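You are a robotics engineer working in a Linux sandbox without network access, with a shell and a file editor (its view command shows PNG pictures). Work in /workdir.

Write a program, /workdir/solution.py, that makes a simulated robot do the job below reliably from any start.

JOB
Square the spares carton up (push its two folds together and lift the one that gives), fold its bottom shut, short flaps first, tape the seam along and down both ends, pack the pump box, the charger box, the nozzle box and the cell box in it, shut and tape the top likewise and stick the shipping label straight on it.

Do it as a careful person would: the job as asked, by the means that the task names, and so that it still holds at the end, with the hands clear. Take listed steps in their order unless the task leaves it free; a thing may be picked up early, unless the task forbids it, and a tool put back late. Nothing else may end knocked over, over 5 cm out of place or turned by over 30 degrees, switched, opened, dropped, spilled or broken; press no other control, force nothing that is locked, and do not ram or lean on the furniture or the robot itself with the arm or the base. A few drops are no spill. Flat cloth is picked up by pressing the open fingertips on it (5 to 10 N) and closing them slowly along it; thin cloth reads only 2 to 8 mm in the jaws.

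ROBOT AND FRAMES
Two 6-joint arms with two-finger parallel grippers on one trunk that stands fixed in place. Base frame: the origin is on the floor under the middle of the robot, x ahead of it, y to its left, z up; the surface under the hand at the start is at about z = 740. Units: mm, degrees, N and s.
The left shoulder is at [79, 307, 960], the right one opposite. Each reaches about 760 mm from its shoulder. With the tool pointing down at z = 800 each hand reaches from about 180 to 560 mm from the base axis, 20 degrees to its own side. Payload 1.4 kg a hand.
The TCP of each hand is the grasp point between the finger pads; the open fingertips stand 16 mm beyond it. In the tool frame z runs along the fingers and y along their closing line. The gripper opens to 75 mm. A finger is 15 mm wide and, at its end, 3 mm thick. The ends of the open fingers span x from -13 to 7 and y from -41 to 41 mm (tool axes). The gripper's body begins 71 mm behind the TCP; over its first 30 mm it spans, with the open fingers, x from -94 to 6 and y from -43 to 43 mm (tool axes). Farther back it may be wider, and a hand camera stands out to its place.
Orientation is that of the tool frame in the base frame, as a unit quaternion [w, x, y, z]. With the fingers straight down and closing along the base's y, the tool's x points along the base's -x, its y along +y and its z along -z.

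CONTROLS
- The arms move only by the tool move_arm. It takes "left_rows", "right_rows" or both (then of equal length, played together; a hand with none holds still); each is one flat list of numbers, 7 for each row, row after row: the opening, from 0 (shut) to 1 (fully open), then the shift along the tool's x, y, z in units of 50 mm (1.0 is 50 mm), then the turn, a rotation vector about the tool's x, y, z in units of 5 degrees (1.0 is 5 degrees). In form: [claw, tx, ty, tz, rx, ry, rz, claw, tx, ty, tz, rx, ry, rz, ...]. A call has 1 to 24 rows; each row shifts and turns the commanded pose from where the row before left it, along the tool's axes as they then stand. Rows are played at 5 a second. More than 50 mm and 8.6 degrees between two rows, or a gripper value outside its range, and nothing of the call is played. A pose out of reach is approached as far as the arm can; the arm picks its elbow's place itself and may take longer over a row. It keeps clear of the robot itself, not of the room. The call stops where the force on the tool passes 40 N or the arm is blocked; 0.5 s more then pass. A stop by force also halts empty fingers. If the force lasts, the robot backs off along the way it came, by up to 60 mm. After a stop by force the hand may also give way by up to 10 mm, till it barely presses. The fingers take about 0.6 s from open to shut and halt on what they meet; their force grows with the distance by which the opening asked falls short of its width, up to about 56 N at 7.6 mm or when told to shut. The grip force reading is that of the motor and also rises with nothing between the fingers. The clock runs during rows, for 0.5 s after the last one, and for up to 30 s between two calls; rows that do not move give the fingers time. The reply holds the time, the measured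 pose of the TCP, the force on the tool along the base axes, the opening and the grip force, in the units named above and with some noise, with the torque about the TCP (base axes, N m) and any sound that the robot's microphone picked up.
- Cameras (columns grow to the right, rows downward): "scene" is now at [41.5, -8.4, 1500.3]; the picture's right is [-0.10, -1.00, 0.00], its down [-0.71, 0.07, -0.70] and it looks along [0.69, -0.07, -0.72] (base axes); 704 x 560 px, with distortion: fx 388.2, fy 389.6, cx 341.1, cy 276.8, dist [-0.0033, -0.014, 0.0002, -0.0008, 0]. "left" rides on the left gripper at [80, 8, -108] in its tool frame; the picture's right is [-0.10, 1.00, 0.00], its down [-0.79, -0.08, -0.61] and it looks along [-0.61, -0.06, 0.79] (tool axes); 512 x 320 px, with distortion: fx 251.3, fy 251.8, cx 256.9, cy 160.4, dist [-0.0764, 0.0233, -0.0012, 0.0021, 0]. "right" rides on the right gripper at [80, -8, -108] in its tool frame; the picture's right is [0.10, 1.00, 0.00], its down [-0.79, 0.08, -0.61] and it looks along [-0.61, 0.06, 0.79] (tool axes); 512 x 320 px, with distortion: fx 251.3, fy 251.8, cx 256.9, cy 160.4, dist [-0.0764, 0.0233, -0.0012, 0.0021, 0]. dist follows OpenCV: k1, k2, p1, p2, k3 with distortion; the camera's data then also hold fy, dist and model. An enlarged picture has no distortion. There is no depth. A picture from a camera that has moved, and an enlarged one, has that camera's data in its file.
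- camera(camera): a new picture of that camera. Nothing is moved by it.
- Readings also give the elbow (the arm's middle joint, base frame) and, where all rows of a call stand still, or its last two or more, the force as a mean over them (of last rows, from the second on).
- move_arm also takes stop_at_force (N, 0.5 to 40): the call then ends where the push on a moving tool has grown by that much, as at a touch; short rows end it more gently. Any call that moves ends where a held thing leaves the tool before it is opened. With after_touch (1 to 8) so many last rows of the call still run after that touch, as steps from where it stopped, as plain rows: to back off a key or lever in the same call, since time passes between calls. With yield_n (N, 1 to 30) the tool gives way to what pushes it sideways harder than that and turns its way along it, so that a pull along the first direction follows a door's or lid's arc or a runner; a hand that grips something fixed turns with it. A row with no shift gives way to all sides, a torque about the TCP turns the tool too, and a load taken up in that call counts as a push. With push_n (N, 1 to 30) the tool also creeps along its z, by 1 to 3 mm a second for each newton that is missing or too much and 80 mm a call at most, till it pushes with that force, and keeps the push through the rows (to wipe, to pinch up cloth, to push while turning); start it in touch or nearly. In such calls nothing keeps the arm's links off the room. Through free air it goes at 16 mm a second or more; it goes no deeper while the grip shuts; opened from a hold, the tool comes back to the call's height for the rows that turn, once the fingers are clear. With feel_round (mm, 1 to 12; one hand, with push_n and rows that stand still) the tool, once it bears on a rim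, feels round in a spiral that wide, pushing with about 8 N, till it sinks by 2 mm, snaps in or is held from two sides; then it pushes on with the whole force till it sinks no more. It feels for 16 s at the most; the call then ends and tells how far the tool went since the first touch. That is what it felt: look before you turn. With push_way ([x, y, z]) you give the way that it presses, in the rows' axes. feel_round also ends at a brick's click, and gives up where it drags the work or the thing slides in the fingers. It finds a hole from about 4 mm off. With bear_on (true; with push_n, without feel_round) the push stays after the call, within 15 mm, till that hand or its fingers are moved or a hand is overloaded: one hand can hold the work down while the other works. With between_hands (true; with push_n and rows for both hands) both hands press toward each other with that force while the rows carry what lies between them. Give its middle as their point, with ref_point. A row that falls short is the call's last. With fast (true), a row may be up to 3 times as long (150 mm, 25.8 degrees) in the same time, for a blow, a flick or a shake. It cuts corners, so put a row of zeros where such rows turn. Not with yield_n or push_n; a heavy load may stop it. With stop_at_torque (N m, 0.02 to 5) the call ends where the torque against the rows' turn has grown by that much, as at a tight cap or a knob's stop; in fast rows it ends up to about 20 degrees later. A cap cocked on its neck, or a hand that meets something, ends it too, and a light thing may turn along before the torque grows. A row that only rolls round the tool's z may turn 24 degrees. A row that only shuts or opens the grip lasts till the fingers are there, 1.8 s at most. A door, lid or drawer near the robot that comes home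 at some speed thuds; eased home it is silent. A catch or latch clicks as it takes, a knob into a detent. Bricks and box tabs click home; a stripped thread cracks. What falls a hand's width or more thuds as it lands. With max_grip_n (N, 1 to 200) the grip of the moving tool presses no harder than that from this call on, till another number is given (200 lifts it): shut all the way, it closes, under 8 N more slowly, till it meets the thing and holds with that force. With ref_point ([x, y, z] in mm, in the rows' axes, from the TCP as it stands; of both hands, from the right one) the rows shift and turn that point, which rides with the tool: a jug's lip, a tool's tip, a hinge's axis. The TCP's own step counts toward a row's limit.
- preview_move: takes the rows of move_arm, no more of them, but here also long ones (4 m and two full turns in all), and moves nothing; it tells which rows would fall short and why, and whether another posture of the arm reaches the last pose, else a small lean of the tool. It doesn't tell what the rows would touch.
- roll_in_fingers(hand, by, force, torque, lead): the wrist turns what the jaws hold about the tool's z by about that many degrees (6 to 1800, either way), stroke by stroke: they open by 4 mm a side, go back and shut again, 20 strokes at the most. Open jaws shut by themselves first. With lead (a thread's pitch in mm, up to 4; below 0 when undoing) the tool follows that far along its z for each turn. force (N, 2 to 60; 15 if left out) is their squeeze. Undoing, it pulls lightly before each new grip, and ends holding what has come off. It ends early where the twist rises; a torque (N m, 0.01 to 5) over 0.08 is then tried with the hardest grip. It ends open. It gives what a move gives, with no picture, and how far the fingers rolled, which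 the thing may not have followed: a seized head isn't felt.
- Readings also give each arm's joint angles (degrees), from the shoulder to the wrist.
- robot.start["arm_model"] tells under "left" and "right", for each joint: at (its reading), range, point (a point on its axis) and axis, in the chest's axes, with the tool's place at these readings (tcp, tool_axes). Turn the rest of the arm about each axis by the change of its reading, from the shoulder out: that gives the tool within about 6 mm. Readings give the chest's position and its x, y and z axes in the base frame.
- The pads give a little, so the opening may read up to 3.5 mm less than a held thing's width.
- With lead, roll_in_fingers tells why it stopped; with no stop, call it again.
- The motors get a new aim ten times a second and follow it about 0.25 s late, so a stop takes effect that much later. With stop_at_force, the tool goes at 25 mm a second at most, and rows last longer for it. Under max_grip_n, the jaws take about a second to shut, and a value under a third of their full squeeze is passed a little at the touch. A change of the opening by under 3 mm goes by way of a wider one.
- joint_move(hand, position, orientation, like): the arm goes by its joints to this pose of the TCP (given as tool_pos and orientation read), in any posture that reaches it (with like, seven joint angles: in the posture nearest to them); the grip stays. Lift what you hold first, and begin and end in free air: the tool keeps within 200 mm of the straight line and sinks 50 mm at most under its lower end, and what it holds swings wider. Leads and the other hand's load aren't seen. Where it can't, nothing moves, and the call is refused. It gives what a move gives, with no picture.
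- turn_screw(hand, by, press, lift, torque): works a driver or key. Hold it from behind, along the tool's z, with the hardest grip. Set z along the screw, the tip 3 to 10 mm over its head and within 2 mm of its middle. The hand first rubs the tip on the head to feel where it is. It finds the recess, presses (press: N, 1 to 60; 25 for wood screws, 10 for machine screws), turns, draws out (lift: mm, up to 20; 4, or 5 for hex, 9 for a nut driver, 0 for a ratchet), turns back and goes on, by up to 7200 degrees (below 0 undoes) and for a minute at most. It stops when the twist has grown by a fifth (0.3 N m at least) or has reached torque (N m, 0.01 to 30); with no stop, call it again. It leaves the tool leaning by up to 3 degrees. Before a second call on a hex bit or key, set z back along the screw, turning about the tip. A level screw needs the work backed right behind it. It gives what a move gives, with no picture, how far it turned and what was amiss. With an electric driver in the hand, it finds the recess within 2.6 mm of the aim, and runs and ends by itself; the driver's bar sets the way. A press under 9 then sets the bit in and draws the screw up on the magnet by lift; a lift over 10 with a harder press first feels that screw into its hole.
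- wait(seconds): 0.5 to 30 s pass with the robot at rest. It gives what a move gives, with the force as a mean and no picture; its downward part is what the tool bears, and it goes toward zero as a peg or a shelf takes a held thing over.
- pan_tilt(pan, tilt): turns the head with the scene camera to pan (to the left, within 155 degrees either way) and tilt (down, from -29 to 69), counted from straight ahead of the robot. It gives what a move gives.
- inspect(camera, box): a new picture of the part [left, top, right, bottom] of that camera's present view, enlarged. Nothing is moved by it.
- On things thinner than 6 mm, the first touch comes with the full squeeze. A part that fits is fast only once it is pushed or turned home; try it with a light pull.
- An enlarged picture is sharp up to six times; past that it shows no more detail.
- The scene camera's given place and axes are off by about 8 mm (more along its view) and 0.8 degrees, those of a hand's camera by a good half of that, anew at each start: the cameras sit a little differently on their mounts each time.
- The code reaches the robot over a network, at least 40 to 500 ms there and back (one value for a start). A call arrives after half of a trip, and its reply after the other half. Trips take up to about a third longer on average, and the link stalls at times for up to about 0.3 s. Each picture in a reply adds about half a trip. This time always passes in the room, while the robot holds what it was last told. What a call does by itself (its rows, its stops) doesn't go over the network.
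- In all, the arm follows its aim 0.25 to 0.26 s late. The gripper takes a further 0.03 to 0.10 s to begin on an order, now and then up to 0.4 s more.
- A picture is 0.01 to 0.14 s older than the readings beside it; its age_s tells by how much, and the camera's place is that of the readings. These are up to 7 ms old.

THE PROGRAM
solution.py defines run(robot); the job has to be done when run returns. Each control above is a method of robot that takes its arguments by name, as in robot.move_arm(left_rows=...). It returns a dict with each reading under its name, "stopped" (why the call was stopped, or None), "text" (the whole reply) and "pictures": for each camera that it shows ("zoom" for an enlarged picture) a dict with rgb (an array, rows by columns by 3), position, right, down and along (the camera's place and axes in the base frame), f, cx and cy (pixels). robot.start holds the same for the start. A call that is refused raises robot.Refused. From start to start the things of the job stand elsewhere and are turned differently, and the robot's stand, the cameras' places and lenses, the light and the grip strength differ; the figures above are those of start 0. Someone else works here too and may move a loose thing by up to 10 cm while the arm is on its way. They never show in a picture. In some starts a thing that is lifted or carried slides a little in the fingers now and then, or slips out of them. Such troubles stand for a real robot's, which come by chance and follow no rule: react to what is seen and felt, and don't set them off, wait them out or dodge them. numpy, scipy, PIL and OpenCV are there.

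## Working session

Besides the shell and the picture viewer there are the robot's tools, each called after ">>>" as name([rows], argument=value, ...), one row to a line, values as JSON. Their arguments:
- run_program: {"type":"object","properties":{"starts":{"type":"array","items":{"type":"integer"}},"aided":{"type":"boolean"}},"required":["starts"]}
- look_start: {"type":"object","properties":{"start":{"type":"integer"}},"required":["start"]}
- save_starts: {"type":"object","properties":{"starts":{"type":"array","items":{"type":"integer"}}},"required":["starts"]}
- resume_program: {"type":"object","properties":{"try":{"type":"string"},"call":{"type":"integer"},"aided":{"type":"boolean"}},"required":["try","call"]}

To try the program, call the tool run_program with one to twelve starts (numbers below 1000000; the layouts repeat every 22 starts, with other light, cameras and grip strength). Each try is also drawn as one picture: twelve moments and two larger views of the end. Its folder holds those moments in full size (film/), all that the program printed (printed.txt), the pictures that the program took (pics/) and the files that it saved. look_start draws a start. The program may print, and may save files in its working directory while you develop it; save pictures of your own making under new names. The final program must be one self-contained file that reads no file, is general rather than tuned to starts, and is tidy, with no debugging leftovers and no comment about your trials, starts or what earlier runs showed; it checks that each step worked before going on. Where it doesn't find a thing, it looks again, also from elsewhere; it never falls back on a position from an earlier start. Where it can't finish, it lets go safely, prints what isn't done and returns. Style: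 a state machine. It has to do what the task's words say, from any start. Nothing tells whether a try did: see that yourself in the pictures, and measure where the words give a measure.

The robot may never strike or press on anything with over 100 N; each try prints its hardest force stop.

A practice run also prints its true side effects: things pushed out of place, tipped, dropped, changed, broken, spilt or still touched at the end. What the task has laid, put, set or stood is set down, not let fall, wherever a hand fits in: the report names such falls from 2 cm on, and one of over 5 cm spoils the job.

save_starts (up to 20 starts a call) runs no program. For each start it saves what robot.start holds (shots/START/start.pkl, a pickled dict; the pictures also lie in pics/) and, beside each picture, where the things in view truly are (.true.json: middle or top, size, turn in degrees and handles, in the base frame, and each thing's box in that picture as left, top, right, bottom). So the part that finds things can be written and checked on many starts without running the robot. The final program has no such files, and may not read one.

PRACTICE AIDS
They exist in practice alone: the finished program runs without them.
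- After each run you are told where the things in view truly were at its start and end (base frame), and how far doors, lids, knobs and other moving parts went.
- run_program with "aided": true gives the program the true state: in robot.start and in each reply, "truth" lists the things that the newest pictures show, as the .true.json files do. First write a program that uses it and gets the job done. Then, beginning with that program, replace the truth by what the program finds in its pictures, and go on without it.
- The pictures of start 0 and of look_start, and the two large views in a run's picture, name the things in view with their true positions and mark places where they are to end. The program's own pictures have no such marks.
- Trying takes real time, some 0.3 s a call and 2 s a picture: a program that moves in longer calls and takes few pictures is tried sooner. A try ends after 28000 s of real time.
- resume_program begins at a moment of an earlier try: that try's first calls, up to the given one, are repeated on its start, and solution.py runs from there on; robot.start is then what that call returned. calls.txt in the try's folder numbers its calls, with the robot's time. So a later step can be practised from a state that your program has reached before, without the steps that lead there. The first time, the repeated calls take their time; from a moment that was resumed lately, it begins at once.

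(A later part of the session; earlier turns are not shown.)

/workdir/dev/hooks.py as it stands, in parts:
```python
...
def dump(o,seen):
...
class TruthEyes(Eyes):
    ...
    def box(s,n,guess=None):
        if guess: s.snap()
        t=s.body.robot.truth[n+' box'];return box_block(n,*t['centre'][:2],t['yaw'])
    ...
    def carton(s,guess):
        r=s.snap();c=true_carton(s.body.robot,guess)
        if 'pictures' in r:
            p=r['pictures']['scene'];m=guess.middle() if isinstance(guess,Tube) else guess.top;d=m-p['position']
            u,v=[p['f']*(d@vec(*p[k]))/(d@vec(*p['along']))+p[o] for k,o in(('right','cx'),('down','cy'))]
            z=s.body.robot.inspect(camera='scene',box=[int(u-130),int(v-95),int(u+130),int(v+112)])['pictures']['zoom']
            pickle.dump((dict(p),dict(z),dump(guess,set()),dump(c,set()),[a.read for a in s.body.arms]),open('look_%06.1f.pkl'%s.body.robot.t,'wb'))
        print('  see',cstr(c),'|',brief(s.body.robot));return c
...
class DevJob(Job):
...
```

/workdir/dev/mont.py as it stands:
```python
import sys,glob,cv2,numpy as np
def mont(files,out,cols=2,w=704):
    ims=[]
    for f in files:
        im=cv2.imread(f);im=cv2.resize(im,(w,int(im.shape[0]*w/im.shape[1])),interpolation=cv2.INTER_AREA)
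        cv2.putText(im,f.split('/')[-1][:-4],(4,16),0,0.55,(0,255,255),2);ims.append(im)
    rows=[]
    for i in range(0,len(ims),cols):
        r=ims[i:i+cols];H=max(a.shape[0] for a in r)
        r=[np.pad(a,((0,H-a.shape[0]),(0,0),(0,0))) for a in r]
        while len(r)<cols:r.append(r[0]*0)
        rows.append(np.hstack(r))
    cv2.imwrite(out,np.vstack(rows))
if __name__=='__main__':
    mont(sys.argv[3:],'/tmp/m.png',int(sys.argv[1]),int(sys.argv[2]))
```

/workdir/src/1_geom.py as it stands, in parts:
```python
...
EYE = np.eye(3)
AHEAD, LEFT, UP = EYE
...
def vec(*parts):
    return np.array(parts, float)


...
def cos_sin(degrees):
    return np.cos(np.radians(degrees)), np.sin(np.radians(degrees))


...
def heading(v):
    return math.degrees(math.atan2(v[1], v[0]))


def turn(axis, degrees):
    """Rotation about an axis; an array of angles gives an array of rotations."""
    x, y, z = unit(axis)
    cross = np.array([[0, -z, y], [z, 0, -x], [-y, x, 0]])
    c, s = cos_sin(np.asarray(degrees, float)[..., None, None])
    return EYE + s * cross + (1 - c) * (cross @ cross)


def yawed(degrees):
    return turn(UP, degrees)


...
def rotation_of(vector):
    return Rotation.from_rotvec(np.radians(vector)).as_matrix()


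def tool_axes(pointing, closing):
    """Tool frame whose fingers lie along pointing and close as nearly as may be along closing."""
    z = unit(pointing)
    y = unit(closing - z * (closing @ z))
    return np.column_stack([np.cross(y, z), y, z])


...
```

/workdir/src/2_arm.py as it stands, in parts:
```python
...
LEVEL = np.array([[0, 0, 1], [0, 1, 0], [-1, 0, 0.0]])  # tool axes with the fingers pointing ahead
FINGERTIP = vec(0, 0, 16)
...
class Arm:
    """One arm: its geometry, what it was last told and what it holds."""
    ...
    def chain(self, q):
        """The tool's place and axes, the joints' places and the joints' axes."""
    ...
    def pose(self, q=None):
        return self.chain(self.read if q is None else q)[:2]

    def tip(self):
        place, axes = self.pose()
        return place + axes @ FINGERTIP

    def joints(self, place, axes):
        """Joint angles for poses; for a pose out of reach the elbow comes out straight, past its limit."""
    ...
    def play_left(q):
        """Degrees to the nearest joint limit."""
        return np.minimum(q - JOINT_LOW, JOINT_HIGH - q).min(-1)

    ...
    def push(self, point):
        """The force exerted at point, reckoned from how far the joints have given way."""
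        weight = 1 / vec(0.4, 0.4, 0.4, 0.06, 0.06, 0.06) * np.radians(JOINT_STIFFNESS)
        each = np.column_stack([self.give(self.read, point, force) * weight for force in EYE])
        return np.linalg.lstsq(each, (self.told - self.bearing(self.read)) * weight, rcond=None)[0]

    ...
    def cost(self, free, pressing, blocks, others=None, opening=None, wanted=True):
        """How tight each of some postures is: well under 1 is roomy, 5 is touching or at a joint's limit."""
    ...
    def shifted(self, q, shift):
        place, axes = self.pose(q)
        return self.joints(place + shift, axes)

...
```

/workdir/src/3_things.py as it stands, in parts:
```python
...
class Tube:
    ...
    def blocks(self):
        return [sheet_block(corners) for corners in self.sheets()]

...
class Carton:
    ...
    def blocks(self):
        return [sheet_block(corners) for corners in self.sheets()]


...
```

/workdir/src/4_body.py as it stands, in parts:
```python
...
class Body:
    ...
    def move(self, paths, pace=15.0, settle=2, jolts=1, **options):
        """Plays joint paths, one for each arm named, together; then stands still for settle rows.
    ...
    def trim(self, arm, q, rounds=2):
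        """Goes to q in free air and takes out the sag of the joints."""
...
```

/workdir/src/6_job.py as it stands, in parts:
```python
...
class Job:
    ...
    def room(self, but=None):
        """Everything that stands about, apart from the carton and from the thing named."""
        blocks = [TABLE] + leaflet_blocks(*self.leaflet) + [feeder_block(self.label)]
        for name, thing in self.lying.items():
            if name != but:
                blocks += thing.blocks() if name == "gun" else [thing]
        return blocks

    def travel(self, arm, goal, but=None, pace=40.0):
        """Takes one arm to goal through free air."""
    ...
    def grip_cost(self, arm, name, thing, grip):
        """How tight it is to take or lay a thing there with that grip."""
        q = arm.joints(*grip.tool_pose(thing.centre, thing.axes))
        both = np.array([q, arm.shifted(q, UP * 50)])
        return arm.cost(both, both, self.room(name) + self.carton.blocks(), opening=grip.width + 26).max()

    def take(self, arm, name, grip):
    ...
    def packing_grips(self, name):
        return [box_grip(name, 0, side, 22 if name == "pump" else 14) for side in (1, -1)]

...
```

>>> resume_program(try="057_start18", call=326, aided=true)

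```text
start 18: the program ran to its end; ended at 1050 s after 140 calls; force stops 0; side effects: sp charger on the floor; sp charger was dropped, not set down; charger box was let fall 95 cm into its place; picture: runs/058_start18/film.png
truly, at the start (base frame, mm): spares carton middle [425.0, -50.0, 742.0], turned -90.0 degrees; pump box middle [311.0, 191.0, 757.0], turned 59.0 degrees; spares carton inside top [380.0, -50.0, 828.0], turned -90.0 degrees; charger box middle [534.0, 256.0, 757.0], turned 55.0 degrees; nozzle box middle [419.0, 256.0, 754.0], turned 120.0 degrees; cell box middle [472.0, 149.0, 751.0], turned -112.0 degrees; shipping label middle [665.0, 160.0, 815.0], turned -90.0 degrees; spares carton front bottom flap middle [331.0, -50.0, 742.0], turned to 0.0 degrees (shut 90.0, open 0.0); spares carton left bottom flap middle [335.0, -15.0, 749.0], turned to 0.0 degrees (shut 90.0, open 0.0); spares carton back bottom flap middle [331.0, -220.0, 752.0], turned to 0.0 degrees (shut 90.0, open 0.0); spares carton left wall middle [425.0, -15.0, 749.0], turned to 2.0 degrees (shut 90.0, open 0.0); spares carton back wall middle [425.0, -220.0, 752.0], turned to 178.0 degrees (shut 90.0, open 0.0); spares carton front top flap middle [519.0, -50.0, 742.0], turned to 0.0 degrees (shut 90.0, open 0.0); spares carton left top flap middle [515.0, -15.0, 749.0], turned to 0.0 degrees (shut 90.0, open 0.0); spares carton back top flap middle [519.0, -220.0, 752.0], turned to 0.0 degrees (shut 90.0, open 0.0); folded teal t-shirt middle [307.0, 496.0, 769.0], turned -89.0 degrees
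truly, at the end (base frame, mm): spares carton middle [483.0, -124.0, 792.0], turned -86.0 degrees; pump box middle [424.0, -127.0, 764.0], turned 95.0 degrees; nozzle box middle [377.0, -117.0, 760.0], turned 96.0 degrees; cell box middle [399.0, -148.0, 790.0], turned -91.0 degrees; shipping label middle [665.0, 160.0, 815.0], turned -90.0 degrees; folded teal t-shirt middle [307.0, 496.0, 769.0], turned -89.0 degrees; folded teal t-shirt middle [315.0, 487.0, 749.0], turned -91.0 degrees
truly, parts that move: spares carton front bottom flap turns from 90 (shut) to 0 (open) degrees: 0 at the start, 0 to 90.1 on the way, 89.9 at the end; spares carton left bottom flap turns from 90 (shut) to 0 (open) degrees: 0 at the start, 0 to 92.2 on the way, 89.7 at the end; spares carton back bottom flap turns from 90 (shut) to 0 (open) degrees: 0 at the start, 0 to 90.3 on the way, 90 at the end; spares carton left wall turns from 90 (shut) to 0 (open) degrees: 2 at the start, 2 to 87.8 on the way, 87.8 at the end; spares carton back wall turns from 90 (shut) to 0 (open) degrees: 178 at the start, 92.2 to 178 on the way, 92.2 at the end; spares carton front top flap turns from 90 (shut) to 0 (open) degrees: 0 at the start, -4.6 to 2.3 on the way, -1.5 at the end; spares carton left top flap turns from 90 (shut) to 0 (open) degrees: 0 at the start, 0 to 0 on the way, 0 at the end; spares carton back top flap turns from 90 (shut) to 0 (open) degrees: 0 at the start, 0 to 1.2 on the way, 1.1 at the end
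f 2 n 1 | [479.0, -141.0, 792.0] y-91 t90 
  plan ferry l 0.07 (0,89)-(0,89)
    grip charger 44.9 tcp [533.1 256.1 769.3] box-in-tool [ 0.1 -0.2 12.3] dyaw 1.0 tilt 0 F [ 0.7 -0.5 -0.4] 
    load charger tcp [295.1 134.3 797.8] box-in-tool [ 3.4  0.  13.8] dyaw 1.0 tilt 1 F [ 0.3 -0.3 -0.7] 
== pack t 858.1
  see carton [ 392.3 -139.5] yaw -1.0 l 0 r -0 f 2 n 1 | [479.0, -141.0, 792.0] y-91 t90 
    grip charger 44.5 tcp [294.1 134.2 775. ] box-in-tool [ 0.7 -5.1 16. ] dyaw 1.3 tilt 2 F [-0.2 -0.   1.5] 
  plan in r 1.06 (0,72)-(0,72)
    set charger tcp [ 442.6 -141.6  809.6] box-in-tool [13.  -3.9  8.2] dyaw 3.4 tilt 21 F [  9.3  -0.3 -21.5] 
== pack t 905.4
  see carton [ 396.5 -130.1] yaw 4.0 l 0 r -0 f -2 n 1 | [483.0, -124.0, 792.0] y-86 t90 
  plan ferry l 0.04 (0,89)-(0,89)
    grip nozzle 42.8 tcp [419.1 256.7 764.1] box-in-tool [-0.6 -0.4 10.1] dyaw 0.1 tilt 0 F [ 0.1 -0.5 -0.1] 
    load nozzle tcp [295.9 143.2 791.2] box-in-tool [-0.3 -0.2 11.1] dyaw 0.2 tilt 1 F [ 0.2 -0.6 -0.5] 
== pack t 932.0
  see carton [ 396.5 -130.1] yaw 4.0 l 0 r -0 f -2 n 1 | [483.0, -124.0, 792.0] y-86 t90 
    grip nozzle 42.8 tcp [296.6 142.9 771.3] box-in-tool [-0.5 -4.1 17.3] dyaw 0.2 tilt 0 F [ 0.  -0.2  1.2] 
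  plan in r 1.11 (70,78)-(-176,72)
    set nozzle tcp [ 377.8 -126.3  797.7] box-in-tool [ 8.7  1.9 10. ] dyaw 0.4 tilt 5 F [ -4.7   4.  -18.1] 
== pack t 978.8
  see carton [ 396.5 -130.1] yaw 4.0 l 0 r -0 f -2 n 1 | [483.0, -124.0, 792.0] y-86 t90 
  packed [424.0, -127.0, 764.0] 95.0 0 True
    pump [ 27.7   1.1 -28.5] 91.0 53.9 [483.0, -124.0, 792.0] y-86 t90 
  see carton [ 396.5 -130.1] yaw 4.0 l 0 r -0 f -2 n 1 | [483.0, -124.0, 792.0] y-86 t90 
  plan ferry l 0.03 (0,89)-(0,89)
    grip cell 35.4 tcp [471.7 150.6 757.5] box-in-tool [1.8 0.  6.5] dyaw 0.8 tilt 0 F [ 0.1 -0.5 -0.5] 
    load cell tcp [296.  142.8 784.5] box-in-tool [ 5.3 -0.6  8.6] dyaw 1.8 tilt 1 F [ 0.4 -0.5 -0.2] 
== pack t 1006.6
  see carton [ 396.5 -130.1] yaw 4.0 l 0 r -0 f -2 n 1 | [483.0, -124.0, 792.0] y-86 t90 
  packed [424.0, -127.0, 764.0] 95.0 0 True
    pump [ 27.7   1.1 -28.5] 91.0 53.9 [483.0, -124.0, 792.0] y-86 t90 
  see carton [ 396.5 -130.1] yaw 4.0 l 0 r -0 f -2 n 1 | [483.0, -124.0, 792.0] y-86 t90 
    grip cell 35.7 tcp [294.1 144.8 762.3] box-in-tool [ 1.3 -4.  11.3] dyaw 0.4 tilt 0 F [-0.2 -0.1  0.8] 
  plan in r 0.35 (26,77)-(38,89)
    set cell tcp [ 398.1 -129.7  805.4] box-in-tool [14.4 -1.9  4.5] dyaw 1.1 tilt 5 F [-0.3  0.4  0.3] 
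== pack t 1050.2
```

```bash
cd /workdir; head -20 runs/058_start18/printed.txt | cut -c1-170; ls runs/058_start18/pics/*zoom.png | xargs -n1 basename | tr '\n' ' '; python3 dev/mont.py 3 430 $(ls runs/058_start18/pics/*zoom.png | sed -n '3p;5p;6p;8p') runs/058_start18/film/0[56]*.png; grep -n "" runs/058_start18/calls.txt | awk '$2>880 && $2<906' | cut -c1-220
```

```text
resume 744.3 744.3 pack
== pack t 744.3
  see carton [ 389.3 -142.5] yaw 1.0 l 0 r -0 f -0 n 1 | [476.0, -141.0, 793.0] y-89 t90 
    grip pump 35.4 tcp [295.5 131.2 769.8] box-in-tool [ 0.3 -4.8 12.8] dyaw 1.3 tilt 0 F [-0.3  0.2  1. ] 
  plan in r 0.40 (25,77)-(-5,89)
    set pump tcp [ 385.5 -145.3  772.4] box-in-tool [14.6 -3.2  5.6] dyaw 1.1 tilt 6 F [-0.3  0.6 -0.6] 
== centre_pump t 791.4
  see carton [ 391.3 -139.5] yaw -1.0 l 0 r -0 f -2 n 1 | [478.0, -141.0, 793.0] y-91 t90 
  packed [391.0, -160.0, 763.0] 92.0 3 True
    pump [  0.1 -20.5 -28.5] 93.0 73.9 [478.0, -141.0, 793.0] y-91 t90 
  plan in r 2.92 (18,89)-(24,89)
    grip pump 37.4 tcp [ 411.9 -154.8  779.1] box-in-tool [-4.8  0.1 16.2] dyaw 0.0 tilt 3 F [-3.3  0.9 -6.3] 
    set pump tcp [ 414.3 -133.6  783.7] box-in-tool [-7.1 -2.6 18.3] dyaw 1.2 tilt 3 F [ 0.4  0.9 -2.8] 
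== centre_pump t 828.6
  see carton [ 392.3 -139.5] yaw -1.0 l 0 r -0 f 2 n 1 | [479.0, -141.0, 792.0] y-91 t90 
  packed [412.0, -142.0, 764.0] 89.0 0 True
    pump [ 19.8  -2.2 -28.5] 90.0 54.7 [479.0, -141.0, 792.0] y-91 t90 
== pack t 828.6
  see carton [ 392.3 -139.5] yaw -1.0 l 0 r -0 f 2 n 1 | [479.0, -141.0, 792.0] y-91 t90 
  plan ferry l 0.07 (0,89)-(0,89)
385_zoom.png 405_zoom.png 421_zoom.png 423_zoom.png 437_zoom.png 458_zoom.png 471_zoom.png 491_zoom.png 493_zoom.png 506_zoom.png 508_zoom.png 388:388 881.3 s move_arm
389:389 886.5 s move_arm
390:390 887.7 s move_arm
391:391 888.9 s move_arm
392:392 890.1 s move_arm
393:393 891.9 s move_arm
394:394 893.6 s move_arm
395:395 899.0 s move_arm
396:396 900.0 s move_arm
397:397 905.4 s move_arm
398:398 905.5 s camera
399:399 905.6 s inspect
400:400 905.7 s camera
```

View /tmp/m.png

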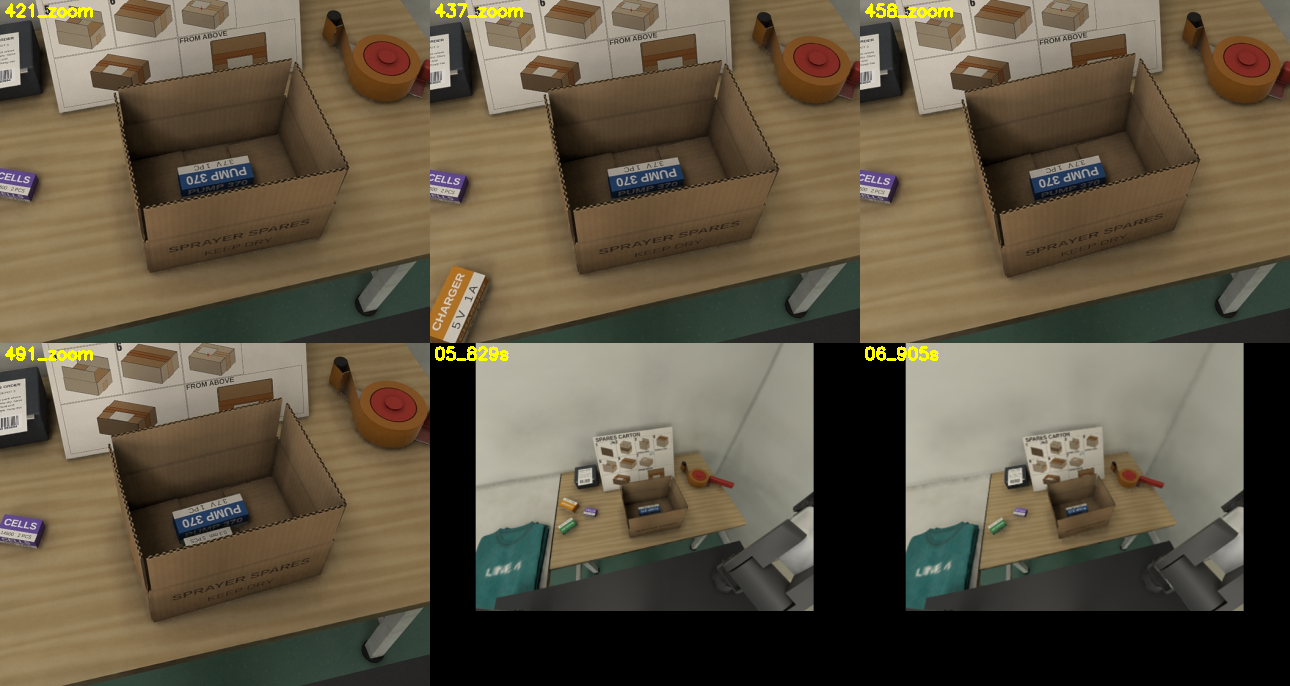

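```bash
cd /workdir; cat > dev/x_cal.py <<'E'
def cal(self):
    A=self.right;name='pump';box=self.lying[name]=self.eyes.box(name,self.lying[name])
    grip=min(self.packing_grips(name),key=lambda g:self.grip_cost(A,name,box,g));self.take(A,name,grip)
    rng=np.random.default_rng(1);log=[];blocks=self.room()+self.carton.blocks()
    while len(log)<60:
        p=vec(rng.uniform(280,520),rng.uniform(-420,60),rng.uniform(830,1050))
        R=yawed(heading(p-A.base))@turn(LEFT,rng.uniform(15,105))@yawed(rng.uniform(-70,70)*rng.integers(0,2)+rng.normal()*8)@turn(AHEAD,rng.uniform(-112,112))@LEVEL
        q=A.joints(p,R)
        if A.cost(q[None],q[None],blocks,opening=36)[0]>.25 or np.abs(q-A.told).max()>110: continue
        try: self.travel(A,q)
        except Trouble: continue
        prev=A.told;t=self.body.robot.truth['pump box']
        log.append((A.read.copy(),A.told.copy(),dict(t),t['at']==self.body.robot.t))
        if len(log)%3==0:
            self.body.move({A:A.told+rng.choice([-6,6],6)*vec(.3,.3,.3,1,1,1)},settle=0);self.body.move({A:prev});t=self.body.robot.truth['pump box'];log.append((A.read.copy(),A.told.copy(),dict(t),t['at']==self.body.robot.t))
    pickle.dump(log,open('cal.pkl','wb'));print(log[0],sum(l[3] for l in log))
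DevJob.cal=cal
E
python3 dev/build.py at=057:pack:1 STATE=cal x=x_cal.py
```

```text
resume 057_start18 call 326 744.3 744.3
```

>>> resume_program(try="057_start18", call=326, aided=true)

```text
start 18: the program ran to its end; ended at 990 s after 92 calls; force stops 0; side effects: sp pump is still touched; picture: runs/059_start18/film.png
truly, at the start (base frame, mm): spares carton middle [425.0, -50.0, 742.0], turned -90.0 degrees; pump box middle [311.0, 191.0, 757.0], turned 59.0 degrees; spares carton inside top [380.0, -50.0, 828.0], turned -90.0 degrees; charger box middle [534.0, 256.0, 757.0], turned 55.0 degrees; nozzle box middle [419.0, 256.0, 754.0], turned 120.0 degrees; cell box middle [472.0, 149.0, 751.0], turned -112.0 degrees; shipping label middle [665.0, 160.0, 815.0], turned -90.0 degrees; spares carton front bottom flap middle [331.0, -50.0, 742.0], turned to 0.0 degrees (shut 90.0, open 0.0); spares carton left bottom flap middle [335.0, -15.0, 749.0], turned to 0.0 degrees (shut 90.0, open 0.0); spares carton back bottom flap middle [331.0, -220.0, 752.0], turned to 0.0 degrees (shut 90.0, open 0.0); spares carton left wall middle [425.0, -15.0, 749.0], turned to 2.0 degrees (shut 90.0, open 0.0); spares carton back wall middle [425.0, -220.0, 752.0], turned to 178.0 degrees (shut 90.0, open 0.0); spares carton front top flap middle [519.0, -50.0, 742.0], turned to 0.0 degrees (shut 90.0, open 0.0); spares carton left top flap middle [515.0, -15.0, 749.0], turned to 0.0 degrees (shut 90.0, open 0.0); spares carton back top flap middle [519.0, -220.0, 752.0], turned to 0.0 degrees (shut 90.0, open 0.0); folded teal t-shirt middle [307.0, 496.0, 769.0], turned -89.0 degrees
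truly, at the end (base frame, mm): spares carton middle [470.0, -176.0, 793.0], turned -92.0 degrees; pump box middle [475.0, -307.0, 990.0], turned 38.0 degrees; spares carton inside top [384.0, -174.0, 748.0], turned -92.0 degrees; charger box middle [534.0, 256.0, 757.0], turned 55.0 degrees; nozzle box middle [419.0, 256.0, 754.0], turned 120.0 degrees; cell box middle [472.0, 149.0, 751.0], turned -112.0 degrees; shipping label middle [665.0, 160.0, 815.0], turned -90.0 degrees; spares carton right top flap middle [380.0, -299.0, 882.0], turned to -0.0 degrees (shut 90.0, open 0.0); spares carton front top flap middle [470.0, -176.0, 886.0], turned to -0.2 degrees (shut 90.0, open 0.0); spares carton right wall middle [380.0, -299.0, 793.0], turned to 87.8 degrees (shut 90.0, open 0.0); spares carton back top flap middle [296.0, -178.0, 886.0], turned to -0.1 degrees (shut 90.0, open 0.0); spares carton right bottom flap middle [380.0, -256.0, 746.0], turned to 89.7 degrees (shut 90.0, open 0.0); spares carton left top flap middle [387.0, -55.0, 882.0], turned to 0.1 degrees (shut 90.0, open 0.0); spares carton front bottom flap middle [427.0, -175.0, 742.0], turned to 89.9 degrees (shut 90.0, open 0.0); red tape gun middle [534.0, -502.0, 769.0], turned 52.0 degrees; spares carton back wall middle [297.0, -178.0, 792.0], turned to 92.2 degrees (shut 90.0, open 0.0)
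truly, parts that move: spares carton front bottom flap turns from 90 (shut) to 0 (open) degrees: 0 at the start, 0 to 89.9 on the way, 89.9 at the end; spares carton left bottom flap turns from 90 (shut) to 0 (open) degrees: 0 at the start, 0 to 89.8 on the way, 89.7 at the end; spares carton back bottom flap turns from 90 (shut) to 0 (open) degrees: 0 at the start, 0 to 0 on the way, 0 at the end; spares carton left wall turns from 90 (shut) to 0 (open) degrees: 2 at the start, 2 to 87.8 on the way, 87.8 at the end; spares carton back wall turns from 90 (shut) to 0 (open) degrees: 178 at the start, 92.2 to 178 on the way, 92.2 at the end; spares carton front top flap turns from 90 (shut) to 0 (open) degrees: 0 at the start, -0.4 to 0 on the way, -0.2 at the end; spares carton left top flap turns from 90 (shut) to 0 (open) degrees: 0 at the start, 0 to 0.1 on the way, 0.1 at the end; spares carton back top flap turns from 90 (shut) to 0 (open) degrees: 0 at the start, -0.3 to 1.2 on the way, -0.1 at the end
resume 744.3 744.3 pack
== cal t 744.3
(array([ -7. , -18.7, 150.9,  -9.8,  94.9,  -2.3]), array([ -7.3, -18.6, 150.9, -11. ,  94.2,  -2.1]), {'name': 'pump box', 'centre': [388.0, -356.0, 907.0], 'size': [105.0, 36.0, 34.0], 'yaw': -2.0, 'tilt': 54, 'foot_top_z': [853.0, 961.0], 'at': 771.8}, True) 61
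```

```bash
cd /workdir; cat > dev/t23.py <<'E'
import pickle,sys
exec(open('/workdir/src/1_geom.py').read()+open('/workdir/src/2_arm.py').read())
np.set_printoptions(precision=2,suppress=True,linewidth=170)
L=[l for l in pickle.load(open('/workdir/runs/059_start18/cal.pkl','rb')) if l[3]];A=Arm('right')
Q=np.array([l[0] for l in L]);T=np.array([l[1] for l in L]);C=np.array([l[2]['centre'] for l in L]);tilt=np.array([l[2]['tilt'] for l in L])
p,R=A.pose(Q);d=np.einsum('ni,nij->nj',C-p,R);print('raw box in tool mean',d.mean(0),'sd',d.std(0),'range',d.min(0),d.max(0))
def grav(Q):
    p,R,pts,ln=A.chain(Q);tq=np.zeros((len(Q),6))
    def add(at,w,upto):
        t=(np.cross(at[:,None,:]-pts,-UP*w)*ln).sum(-1)/1000;tq[:,:upto]+=t[:,:upto]
    add(p+R@vec(0,0,12),1.0,6);add(p+R@vec(-30,0,-105),7,6);add((pts[:,3]+pts[:,4])/2,4,4);add((pts[:,2]+pts[:,3])/2,12,3);add((pts[:,1]+pts[:,2])/2,15,2)
    return tq
G=grav(Q)
def res(x,mode):
    dq=np.zeros((len(Q),6));k=6
    if 'o' in mode: dq+=x[k:k+6];k+=6
    if 'f' in mode: dq+=x[k:k+6]*G;k+=6
    if 'b' in mode: dq+=x[k:k+6]*np.tanh(G/0.05);k+=6
    if 'g' in mode: dq+=x[k:k+6]*(Q-Q.mean(0))/100;k+=6
    if 'e' in mode: dq+=x[k:k+6]*np.tanh((T-Q)/0.3);k+=6
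    p,R=A.pose(Q+dq);B=R@rotation_of(x[3:6])
    return np.concatenate([(p+R@x[:3]-C).ravel(),np.degrees(np.arccos(-B[:,2,2]))-tilt,x[6:]*0.05])
for mode in ('','o','of','ob','og','oe','ofb','ofg','ofbg'):
    r=least_squares(res,np.zeros(6+6*len(mode)),args=(mode,));n=len(Q);e=r.fun[:3*n].reshape(-1,3)
    print(mode,'pos rms %.2f max %.1f tilt rms %.2f'%(np.sqrt((e**2).sum(1).mean()),np.linalg.norm(e,axis=1).max(),r.fun[3*n:4*n].std()),r.x.reshape(-1,6).round(1).tolist())
E
python3 dev/t23.py
```

```text
raw box in tool mean [13.42 -1.23  7.15] sd [2.73 3.85 1.95] range [  7.39 -10.77   2.46] [19.74  6.19 11.6 ]
 pos rms 5.11 max 11.0 tilt rms 1.08 [[13.4, -1.2, 7.2, 0.2, 3.9, -4.8]]
o pos rms 3.80 max 7.1 tilt rms 0.47 [[10.5, -0.6, 5.5, -0.1, 2.8, -13.1], [0.3, 0.8, -0.4, 1.0, 1.0, -0.0]]
of pos rms 3.52 max 7.0 tilt rms 0.48 [[11.2, -0.6, 5.8, -0.0, 2.7, -7.0], [0.3, 1.1, -0.9, 0.9, 1.1, 0.0], [-0.0, -0.1, 0.1, 0.5, -0.3, 9.5]]
ob pos rms 3.74 max 7.2 tilt rms 0.47 [[10.9, -0.6, 5.8, -0.4, 2.8, -21.7], [0.3, 1.2, -0.3, 1.1, 1.1, -0.0], [-0.0, -0.4, -0.3, 0.0, -0.0, 1.0]]
og pos rms 1.68 max 4.1 tilt rms 0.48 [[10.0, -0.7, 4.6, -0.6, 2.2, -30.7], [0.5, 1.3, -0.9, 1.5, 1.4, 0.0], [-2.1, -1.0, 0.2, -0.3, -0.6, 0.9]]
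oe pos rms 3.63 max 6.9 tilt rms 0.43 [[10.7, -0.6, 5.9, -0.2, 2.8, -12.8], [0.2, 0.7, -0.5, 1.0, 1.2, 0.0], [-0.3, -0.1, -0.0, -0.3, 0.0, -0.2]]
ofb pos rms 3.39 max 7.0 tilt rms 0.45 [[11.4, -0.4, 5.8, 0.1, 2.7, 0.3], [0.4, 1.6, -0.4, 1.0, 1.3, 0.0], [-0.0, -0.0, 0.0, 0.7, -2.3, 10.8], [0.0, -0.6, -0.4, -0.3, 0.6, -0.2]]
ofg pos rms 1.50 max 2.6 tilt rms 0.47 [[9.1, -0.7, 5.3, -0.6, 2.2, -29.0], [0.5, -0.8, -0.4, 1.2, 1.5, 0.0], [-0.0, 0.3, -0.0, 0.4, -2.2, 1.7], [-2.1, -4.9, 0.5, 0.3, -2.5, 2.6]]
ofbg pos rms 1.43 max 2.5 tilt rms 0.44 [[8.8, -0.7, 5.0, -0.5, 2.1, -24.3], [0.6, 0.4, -0.4, 1.5, 1.5, -0.0], [-0.0, 0.2, 0.0, 0.2, -2.6, -9.6], [0.0, -0.5, -0.4, -0.0, -0.1, 1.5], [-2.1, -3.6, 0.5, 0.1, -2.5, 3.2]]
```

```bash
cd /workdir; cat >> dev/t23.py <<'E'
print(Q.min(0),Q.max(0))
def res2(x,terms):
    dq=np.zeros((len(Q),6))
    for v,(j,f) in zip(x[6:],terms): dq[:,j]+=v*F[f][:,j]
    p,R=A.pose(Q+dq);B=R@rotation_of(x[3:6])
    return np.concatenate([(p+R@x[:3]-C).ravel(),np.degrees(np.arccos(-B[:,2,2]))-tilt,x[6:]*0.1,x[3:6]*.1])
r_=np.radians(Q)
F=dict(o=Q*0+1,g=(Q-Q.mean(0))/100,q=((Q-Q.mean(0))/50)**2,f=G,b=np.tanh(G/.05),e=np.tanh((T-Q)/.3),el=T-Q,s=np.sin(r_),c=np.cos(r_),s2=np.sin(2*r_),c2=np.cos(2*r_))
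terms=[(j,'o') for j in range(5)]
for it in range(8):
    o=[]
    for j in range(6):
        for f in F:
            if (j,f) not in terms:
                r=least_squares(res2,np.zeros(7+len(terms)),args=(terms+[(j,f)],));o.append((r.cost,j,f,r))
    o.sort(key=lambda t:t[0]);c,j,f,r=o[0];terms.append((j,f));e=r.fun[:3*len(Q)].reshape(-1,3)
    print([(round(a),b,c) for a,b,c,_ in o[:4]],'rms %.2f'%np.sqrt((e**2).sum(1).mean()),r.x.round(1))
E
sed -i "s/^for mode in (.*/for mode in ('og',):/" dev/t23.py; python3 dev/t23.py
```

```text
raw box in tool mean [13.42 -1.23  7.15] sd [2.73 3.85 1.95] range [  7.39 -10.77   2.46] [19.74  6.19 11.6 ]
og pos rms 1.68 max 4.1 tilt rms 0.48 [[10.0, -0.7, 4.6, -0.6, 2.2, -30.7], [0.5, 1.3, -0.9, 1.5, 1.4, 0.0], [-2.1, -1.0, 0.2, -0.3, -0.6, 0.9]]
[-53.8 -38.7  50.7 -35.4  27.4 -88.1] [ 67.3  41.6 160.6  74.9 157.7  88.1]
[(175, 0, 's'), (178, 0, 'g'), (190, 0, 's2'), (324, 0, 'c2')] rms 2.36 [10.1 -0.7  4.4  0.1  2.6  0.   0.7  1.  -0.6  1.1  1.3 -1.3]
[(97, 1, 's2'), (98, 1, 's'), (98, 1, 'g'), (104, 1, 'f')] rms 1.72 [10.4 -0.6  3.6  0.   2.5 -0.   0.8  1.4 -0.9  1.2  1.5 -1.4 -0.5]
[(86, 1, 'b'), (93, 2, 'f'), (93, 2, 's2'), (93, 3, 'f')] rms 1.61 [10.2 -0.6  3.6  0.   2.4  0.   0.8  2.2 -1.   1.4  1.6 -1.4 -0.5 -0.7]
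[(82, 3, 'f'), (82, 2, 's2'), (82, 0, 'c2'), (82, 3, 'g')] rms 1.56 [10.3 -0.5  4.  -0.   2.4  0.   0.8  2.1 -1.   1.2  1.6 -1.4 -0.4 -0.7  0.3]
[(78, 0, 'c2'), (79, 0, 'c'), (79, 0, 'q'), (79, 5, 'el')] rms 1.53 [10.2 -0.5  3.8 -0.   2.3 -0.   0.9  2.2 -1.   1.2  1.6 -1.5 -0.4 -0.7  0.3 -0.2]
[(74, 0, 'e'), (74, 0, 'el'), (75, 4, 'q'), (75, 4, 's')] rms 1.48 [10.2 -0.5  3.9 -0.   2.3  0.   0.9  2.2 -1.   1.2  1.6 -1.5 -0.4 -0.7  0.3 -0.2 -0.1]
[(71, 4, 'q'), (72, 0, 'q'), (72, 1, 'el'), (72, 4, 's')] rms 1.45 [10.3 -0.5  3.8 -0.   2.3  0.   0.9  2.3 -1.   1.2  1.5 -1.6 -0.4 -0.8  0.3 -0.2 -0.1  0.2]
[(69, 1, 'el'), (70, 0, 'q'), (70, 5, 'el'), (70, 2, 's2')] rms 1.43 [10.3 -0.6  3.9 -0.   2.4  0.   0.9  2.2 -1.   1.2  1.5 -1.6 -0.4 -0.8  0.3 -0.2 -0.1  0.2 -0.1]
```

```bash
cd /workdir; cat > dev/t24.py <<'E'
exec(open('/workdir/dev/t23.py').read().split("def res(")[0])
r_=np.radians(Q)
def model(x,Q,mode):
    dq=np.zeros((len(Q),6));k=6;sh=0;Rb=EYE
    for m in mode:
        v=x[k:k+6];k+=6
        if m=='o': dq+=v
        if m=='g': dq+=v*(Q-vec(0,0,100,20,90,0))/100
        if m=='B': sh=v[:3]*5;Rb=rotation_of(v[3:]*.5)
    p,R=A.pose(Q+dq);p=(p-A.base)@Rb.T+A.base+sh;R=Rb@R
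    return p+R@x[:3],R@rotation_of(x[3:6])
def res(x,mode):
    p,B=model(x,Q,mode);return np.concatenate([(p-C).ravel(),np.degrees(np.arccos(-B[:,2,2]))-tilt,x[6:]*0.3,x[3:6]*.1])
for mode in ('o','oB','og','ogB'):
    r=least_squares(res,np.zeros(6+6*len(mode)),args=(mode,));n=len(Q);e=r.fun[:3*n].reshape(-1,3)
    g=box=None
    qs=[A.joints(vec(295.5,131.2,769.8),tool_axes(-UP,yawed(-29)@LEFT*s)) for s in(1,-1)];q=max(qs,key=A.play_left)
    print(mode,'rms %.2f'%np.sqrt((e**2).sum(1).mean()),r.x.reshape(-1,6).round(1).tolist(),'at grasp',model(r.x,q[None],mode)[0]-vec(295,130,757))
E
python3 dev/t24.py; python3 - <<'E'
import pickle
s=pickle.load(open('/workdir/shots/18/start.pkl','rb'));print(s.keys());print(s['arm_model']['right'])
E
```

```text
raw box in tool mean [13.42 -1.23  7.15] sd [2.73 3.85 1.95] range [  7.39 -10.77   2.46] [19.74  6.19 11.6 ]
o rms 3.80 [[10.5, -0.6, 5.5, 0.2, 2.8, 0.0], [0.3, 0.8, -0.4, 1.0, 1.0, -0.0]] at grasp [[-11.3    1.15   1.94]]
oB rms 1.17 [[10.2, -0.9, 3.5, 0.1, 2.4, 0.0], [0.3, 0.6, 0.7, 1.3, 1.4, 0.0], [1.5, 0.5, -0.2, 0.2, -1.7, 0.1]] at grasp [[-3.82 -2.5   3.7 ]]
og rms 1.68 [[10.0, -0.6, 4.6, 0.0, 2.3, 0.0], [0.8, 1.3, -0.9, 1.6, 1.4, 0.0], [-2.1, -1.0, 0.2, -0.3, -0.6, 0.9]] at grasp [[-2.95 -0.2   5.97]]
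ogB rms 1.04 [[9.9, -0.9, 3.9, 0.0, 2.4, -0.0], [0.3, 0.3, 0.7, 1.6, 1.4, -0.0], [-0.1, 0.6, -0.1, -0.3, -0.2, 0.5], [1.5, 0.5, -0.4, 0.2, -1.6, 0.1]] at grasp [[-3.49 -3.09  2.16]]
dict_keys(['stopped', 'text', 't', 'left_tool_pos', 'left_orientation', 'left_contact_force', 'left_wrist_torque', 'left_grip_width', 'left_grasp_force', 'left_joint angles', 'left_elbow', 'right_tool_pos', 'right_orientation', 'right_contact_force', 'right_wrist_torque', 'right_grip_width', 'right_grasp_force', 'right_joint angles', 'right_elbow', 'chest position', 'chest axes', 'head pan, tilt', 'pictures', 'arm_model'])
{'at': [33.5, 20.07, 0.0, 86.46, 73.34, 90.28, 33.47], 'range': [[-148.0, 173.0], [-88.0, 118.0], [0.0, 0.0], [2.0, 175.0], [-88.0, 88.0], [2.0, 178.0], [-118.0, 118.0]], 'point': [[60.0, -300.0, -40.9], [76.7, -288.9, 0.0], [76.7, -288.9, 0.0], [152.2, -238.9, 248.0], [362.3, -99.9, 235.8], [395.4, -78.0, 161.9], [362.6, -99.9, 126.5]], 'axis': [[0.0, 0.0, 1.0], [-0.5519, 0.8339, 0.0], [0.0, 0.0, 0.0], [-0.5519, 0.8339, 0.0], [-0.5519, 0.8339, 0.0], [-0.8339, -0.5519, -0.0023], [0.0046, -0.0028, -1.0]], 'slides': [False, False, False, False, False, False, False], 'tcp': [319.2, -100.3, -4.7], 'tool_axes': [[-1.0, -0.0005, -0.0046], [-0.0004, 1.0, -0.0028], [0.0046, -0.0028, -1.0]]}
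```

```bash
cd /workdir
cat >> dev/t24.py <<'E'
_m=model
def model(x,Q,mode):
    x=x.copy();x[15:18]=0;return _m(x,Q,mode)
r=least_squares(res,np.zeros(18),args=('oB',));e=r.fun[:3*len(Q)].reshape(-1,3);print('shift only rms %.2f'%np.sqrt((e**2).sum(1).mean()),r.x.round(1))
E
python3 dev/t24.py | tail -1; ls runs/039_start22/pics | tr '\n' ' '; python3 dev/mont.py 4 330 $(ls runs/039_start22/pics/*zoom.png | head -8); grep -ln "039\|log.pkl" dev/e*.py
```

```text
shift only rms 1.31 [10.3 -0.9  3.4  0.1  2.3 -0.   0.3 -0.   0.6  1.4  1.5  0.   1.4  0.5 -0.   0.   0.   0. ]
000_left.json 000_left.png 000_right.json 000_right.png 000_scene.json 000_scene.png 004_scene.json 004_scene.png 005_zoom.json 005_zoom.png 006_zoom.json 006_zoom.png 008_zoom.json 008_zoom.png 009_zoom.json 009_zoom.png 012_zoom.json 012_zoom.png 013_zoom.json 013_zoom.png 016_zoom.json 016_zoom.png 017_zoom.json 017_zoom.png 021_scene.json 021_scene.png 022_zoom.json 022_zoom.png 023_zoom.json 023_zoom.png 024_zoom.json 024_zoom.png 
```

View /tmp/m.png

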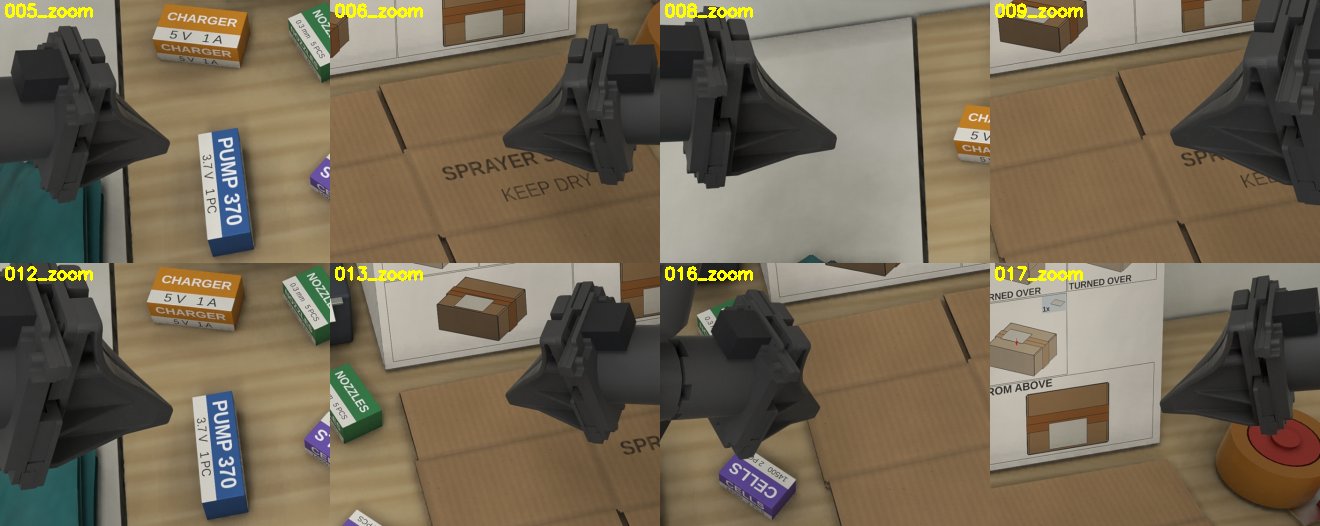

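```bash
cd /workdir; python3 - <<'E'
import pickle,json,glob
T=pickle.load(open('/workdir/runs/039_start22/log.pkl','rb'))['truth']
for k,v in T.items():
    if 'label' in k or 'feed' in k: print(v)
for s in range(22):
    d={}
    for cam in ('left','right','scene'):
        t=json.load(open(f'/workdir/shots/{s}/pics/000_{cam}.true.json'));t=t['things'] if isinstance(t,dict) else t
        d.update({x['name']:x for x in t})
    l=d.get('shipping label');print(s,l and (l['centre'],l['yaw']),end='; ')
E
python3 dev/mont.py 2 660 runs/039_start22/pics/02[23]_zoom.png
```

```text
{'name': 'shipping label', 'centre': [715.0, -40.0, 815.0], 'size': [76.0, 114.0, 0.0], 'yaw': -90.0, 'tilt': 0, 'foot_top_z': [814.0, 816.0]}
{'name': 'label feeder', 'centre': [741.0, -40.0, 777.0], 'size': [120.0, 118.0, 75.0], 'yaw': -90.0, 'tilt': 0, 'foot_top_z': [740.0, 815.0]}
0 ([715.0, -40.0, 815.0], -90.0); 1 ([683.0, 115.0, 815.0], -83.0); 2 ([715.0, 10.0, 815.0], -90.0); 3 ([715.0, 10.0, 815.0], -90.0); 4 ([610.0, 112.0, 815.0], -112.0); 5 ([789.0, 113.0, 815.0], -88.0); 6 ([745.0, 181.0, 815.0], -97.0); 7 ([703.0, 136.0, 815.0], -119.0); 8 ([731.0, 32.0, 815.0], -89.0); 9 ([773.0, 66.0, 815.0], -94.0); 10 ([708.0, 193.0, 815.0], -88.0); 11 ([677.0, 198.0, 815.0], -91.0); 12 ([714.0, 208.0, 815.0], -80.0); 13 ([715.0, 60.0, 815.0], -90.0); 14 ([715.0, 60.0, 815.0], -90.0); 15 ([715.0, 10.0, 815.0], -90.0); 16 ([715.0, 10.0, 815.0], -90.0); 17 ([609.0, 188.0, 815.0], -85.0); 18 ([665.0, 160.0, 815.0], -90.0); 19 ([665.0, 10.0, 815.0], -90.0); 20 ([654.0, 93.0, 815.0], -99.0); 21 ([765.0, 110.0, 815.0], -90.0); 
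```

View /tmp/m.png

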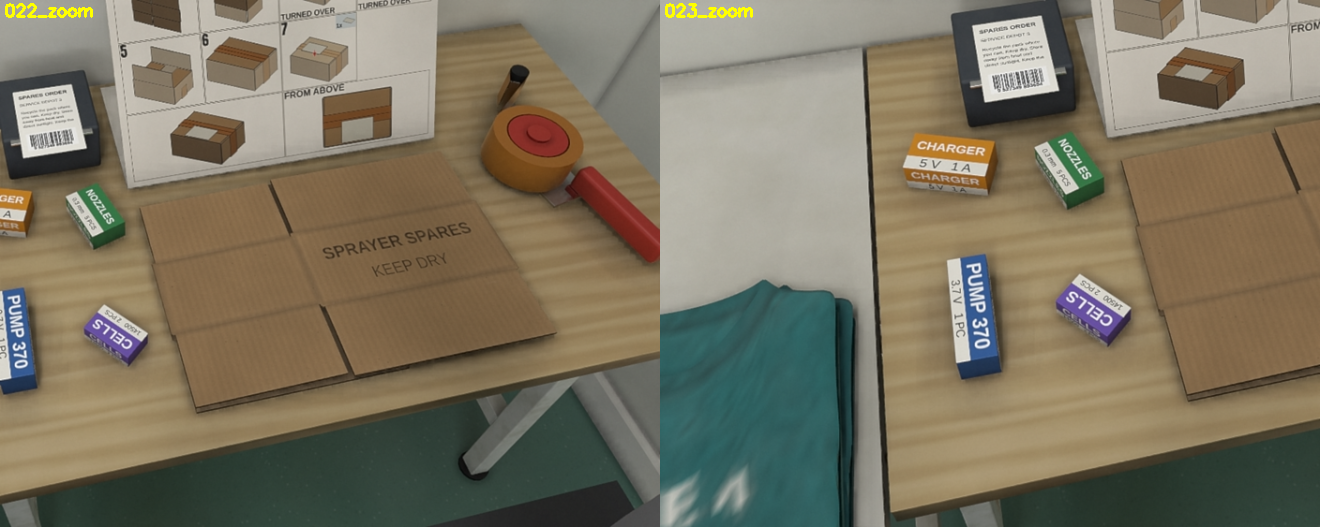

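```bash
cd /workdir; cat > dev/x_label.py <<'E'
def zoom(self,p,h=60):
    r=self.body.robot;c=r.camera(camera='scene')['pictures']['scene'];d=p-c['position']
    u,v=[c['f']*(d@vec(*c[k]))/(d@vec(*c['along']))+c[o] for k,o in(('right','cx'),('down','cy'))]
    r.inspect(camera='scene',box=[int(u-h),int(v-h*.8),int(u+h),int(v+h*.8)])
def lt(self,w):
    t=self.body.robot.truth['shipping label'];A=self.left
    print('  ',w,'tip',A.tip(),'w',A.width,'F',A.push(A.tip()),'label',t['centre'],t['yaw'],t['tilt'],t['foot_top_z'],'' if t['at']==self.body.robot.t else 'old',self.body.sounds);self.body.sounds=''
def lab(self):
    L,R,b=self.left,self.right,self.body;c=self.carton=self.eyes.carton(self.carton);l=self.label;x=l.axes[:,0]
    cs,sn=cos_sin(12);ax=[tool_axes(x*cs-UP*sn,UP*s) for s in(1,-1)];tip=l.centre-x*(57-17)
    qs=[L.joints(tip-a@FINGERTIP,a) for a in ax];print([L.play_left(q) for q in qs],[L.cost(q[None],q[None],self.room(),opening=24) for q in qs]);q=qs[0];a0=ax[0]
    L.opening=L.width=24.;self.travel(L,L.shifted(q,-x*45));b.trim(L,L.shifted(q,-x*30));b.trim(L,q);lt(self,'at');zoom(self,tip)
    b.grip(L,0.,20);lt(self,'shut')
    for k in(10,40,100):
        b.move({L:L.shifted(q,-x*k+UP*k*.3)},pace=5.);lt(self,'pull %d'%k)
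    zoom(self,L.tip());b.robot.camera(camera='left')
    pickle.dump(1,open('x.pkl','wb'));return self.lab2
def lab2(self):
    L,R,b=self.left,self.right,self.body;c=self.carton;x=-c.along
    cs,sn=cos_sin(25);a=tool_axes(x*cs-UP*sn,UP);tip=c.top-c.across*45-x*40
    q=L.joints(tip-a@FINGERTIP,a);print(L.play_left(q))
    self.travel(L,L.shifted(q,UP*90));lt(self,'over');zoom(self,c.top,80)
    for h in(60,45,30,18,8):
        b.move({L:L.shifted(q,UP*h)},pace=4.);lt(self,'h %d'%h)
        if h in(45,8): zoom(self,c.top,80)
DevJob.lab=lab;DevJob.lab2=lab2
E
python3 dev/build.py at=054:end STATE=lab x=x_label.py
```

```text
resume 054_start18 call 257 590.4 590.4
```

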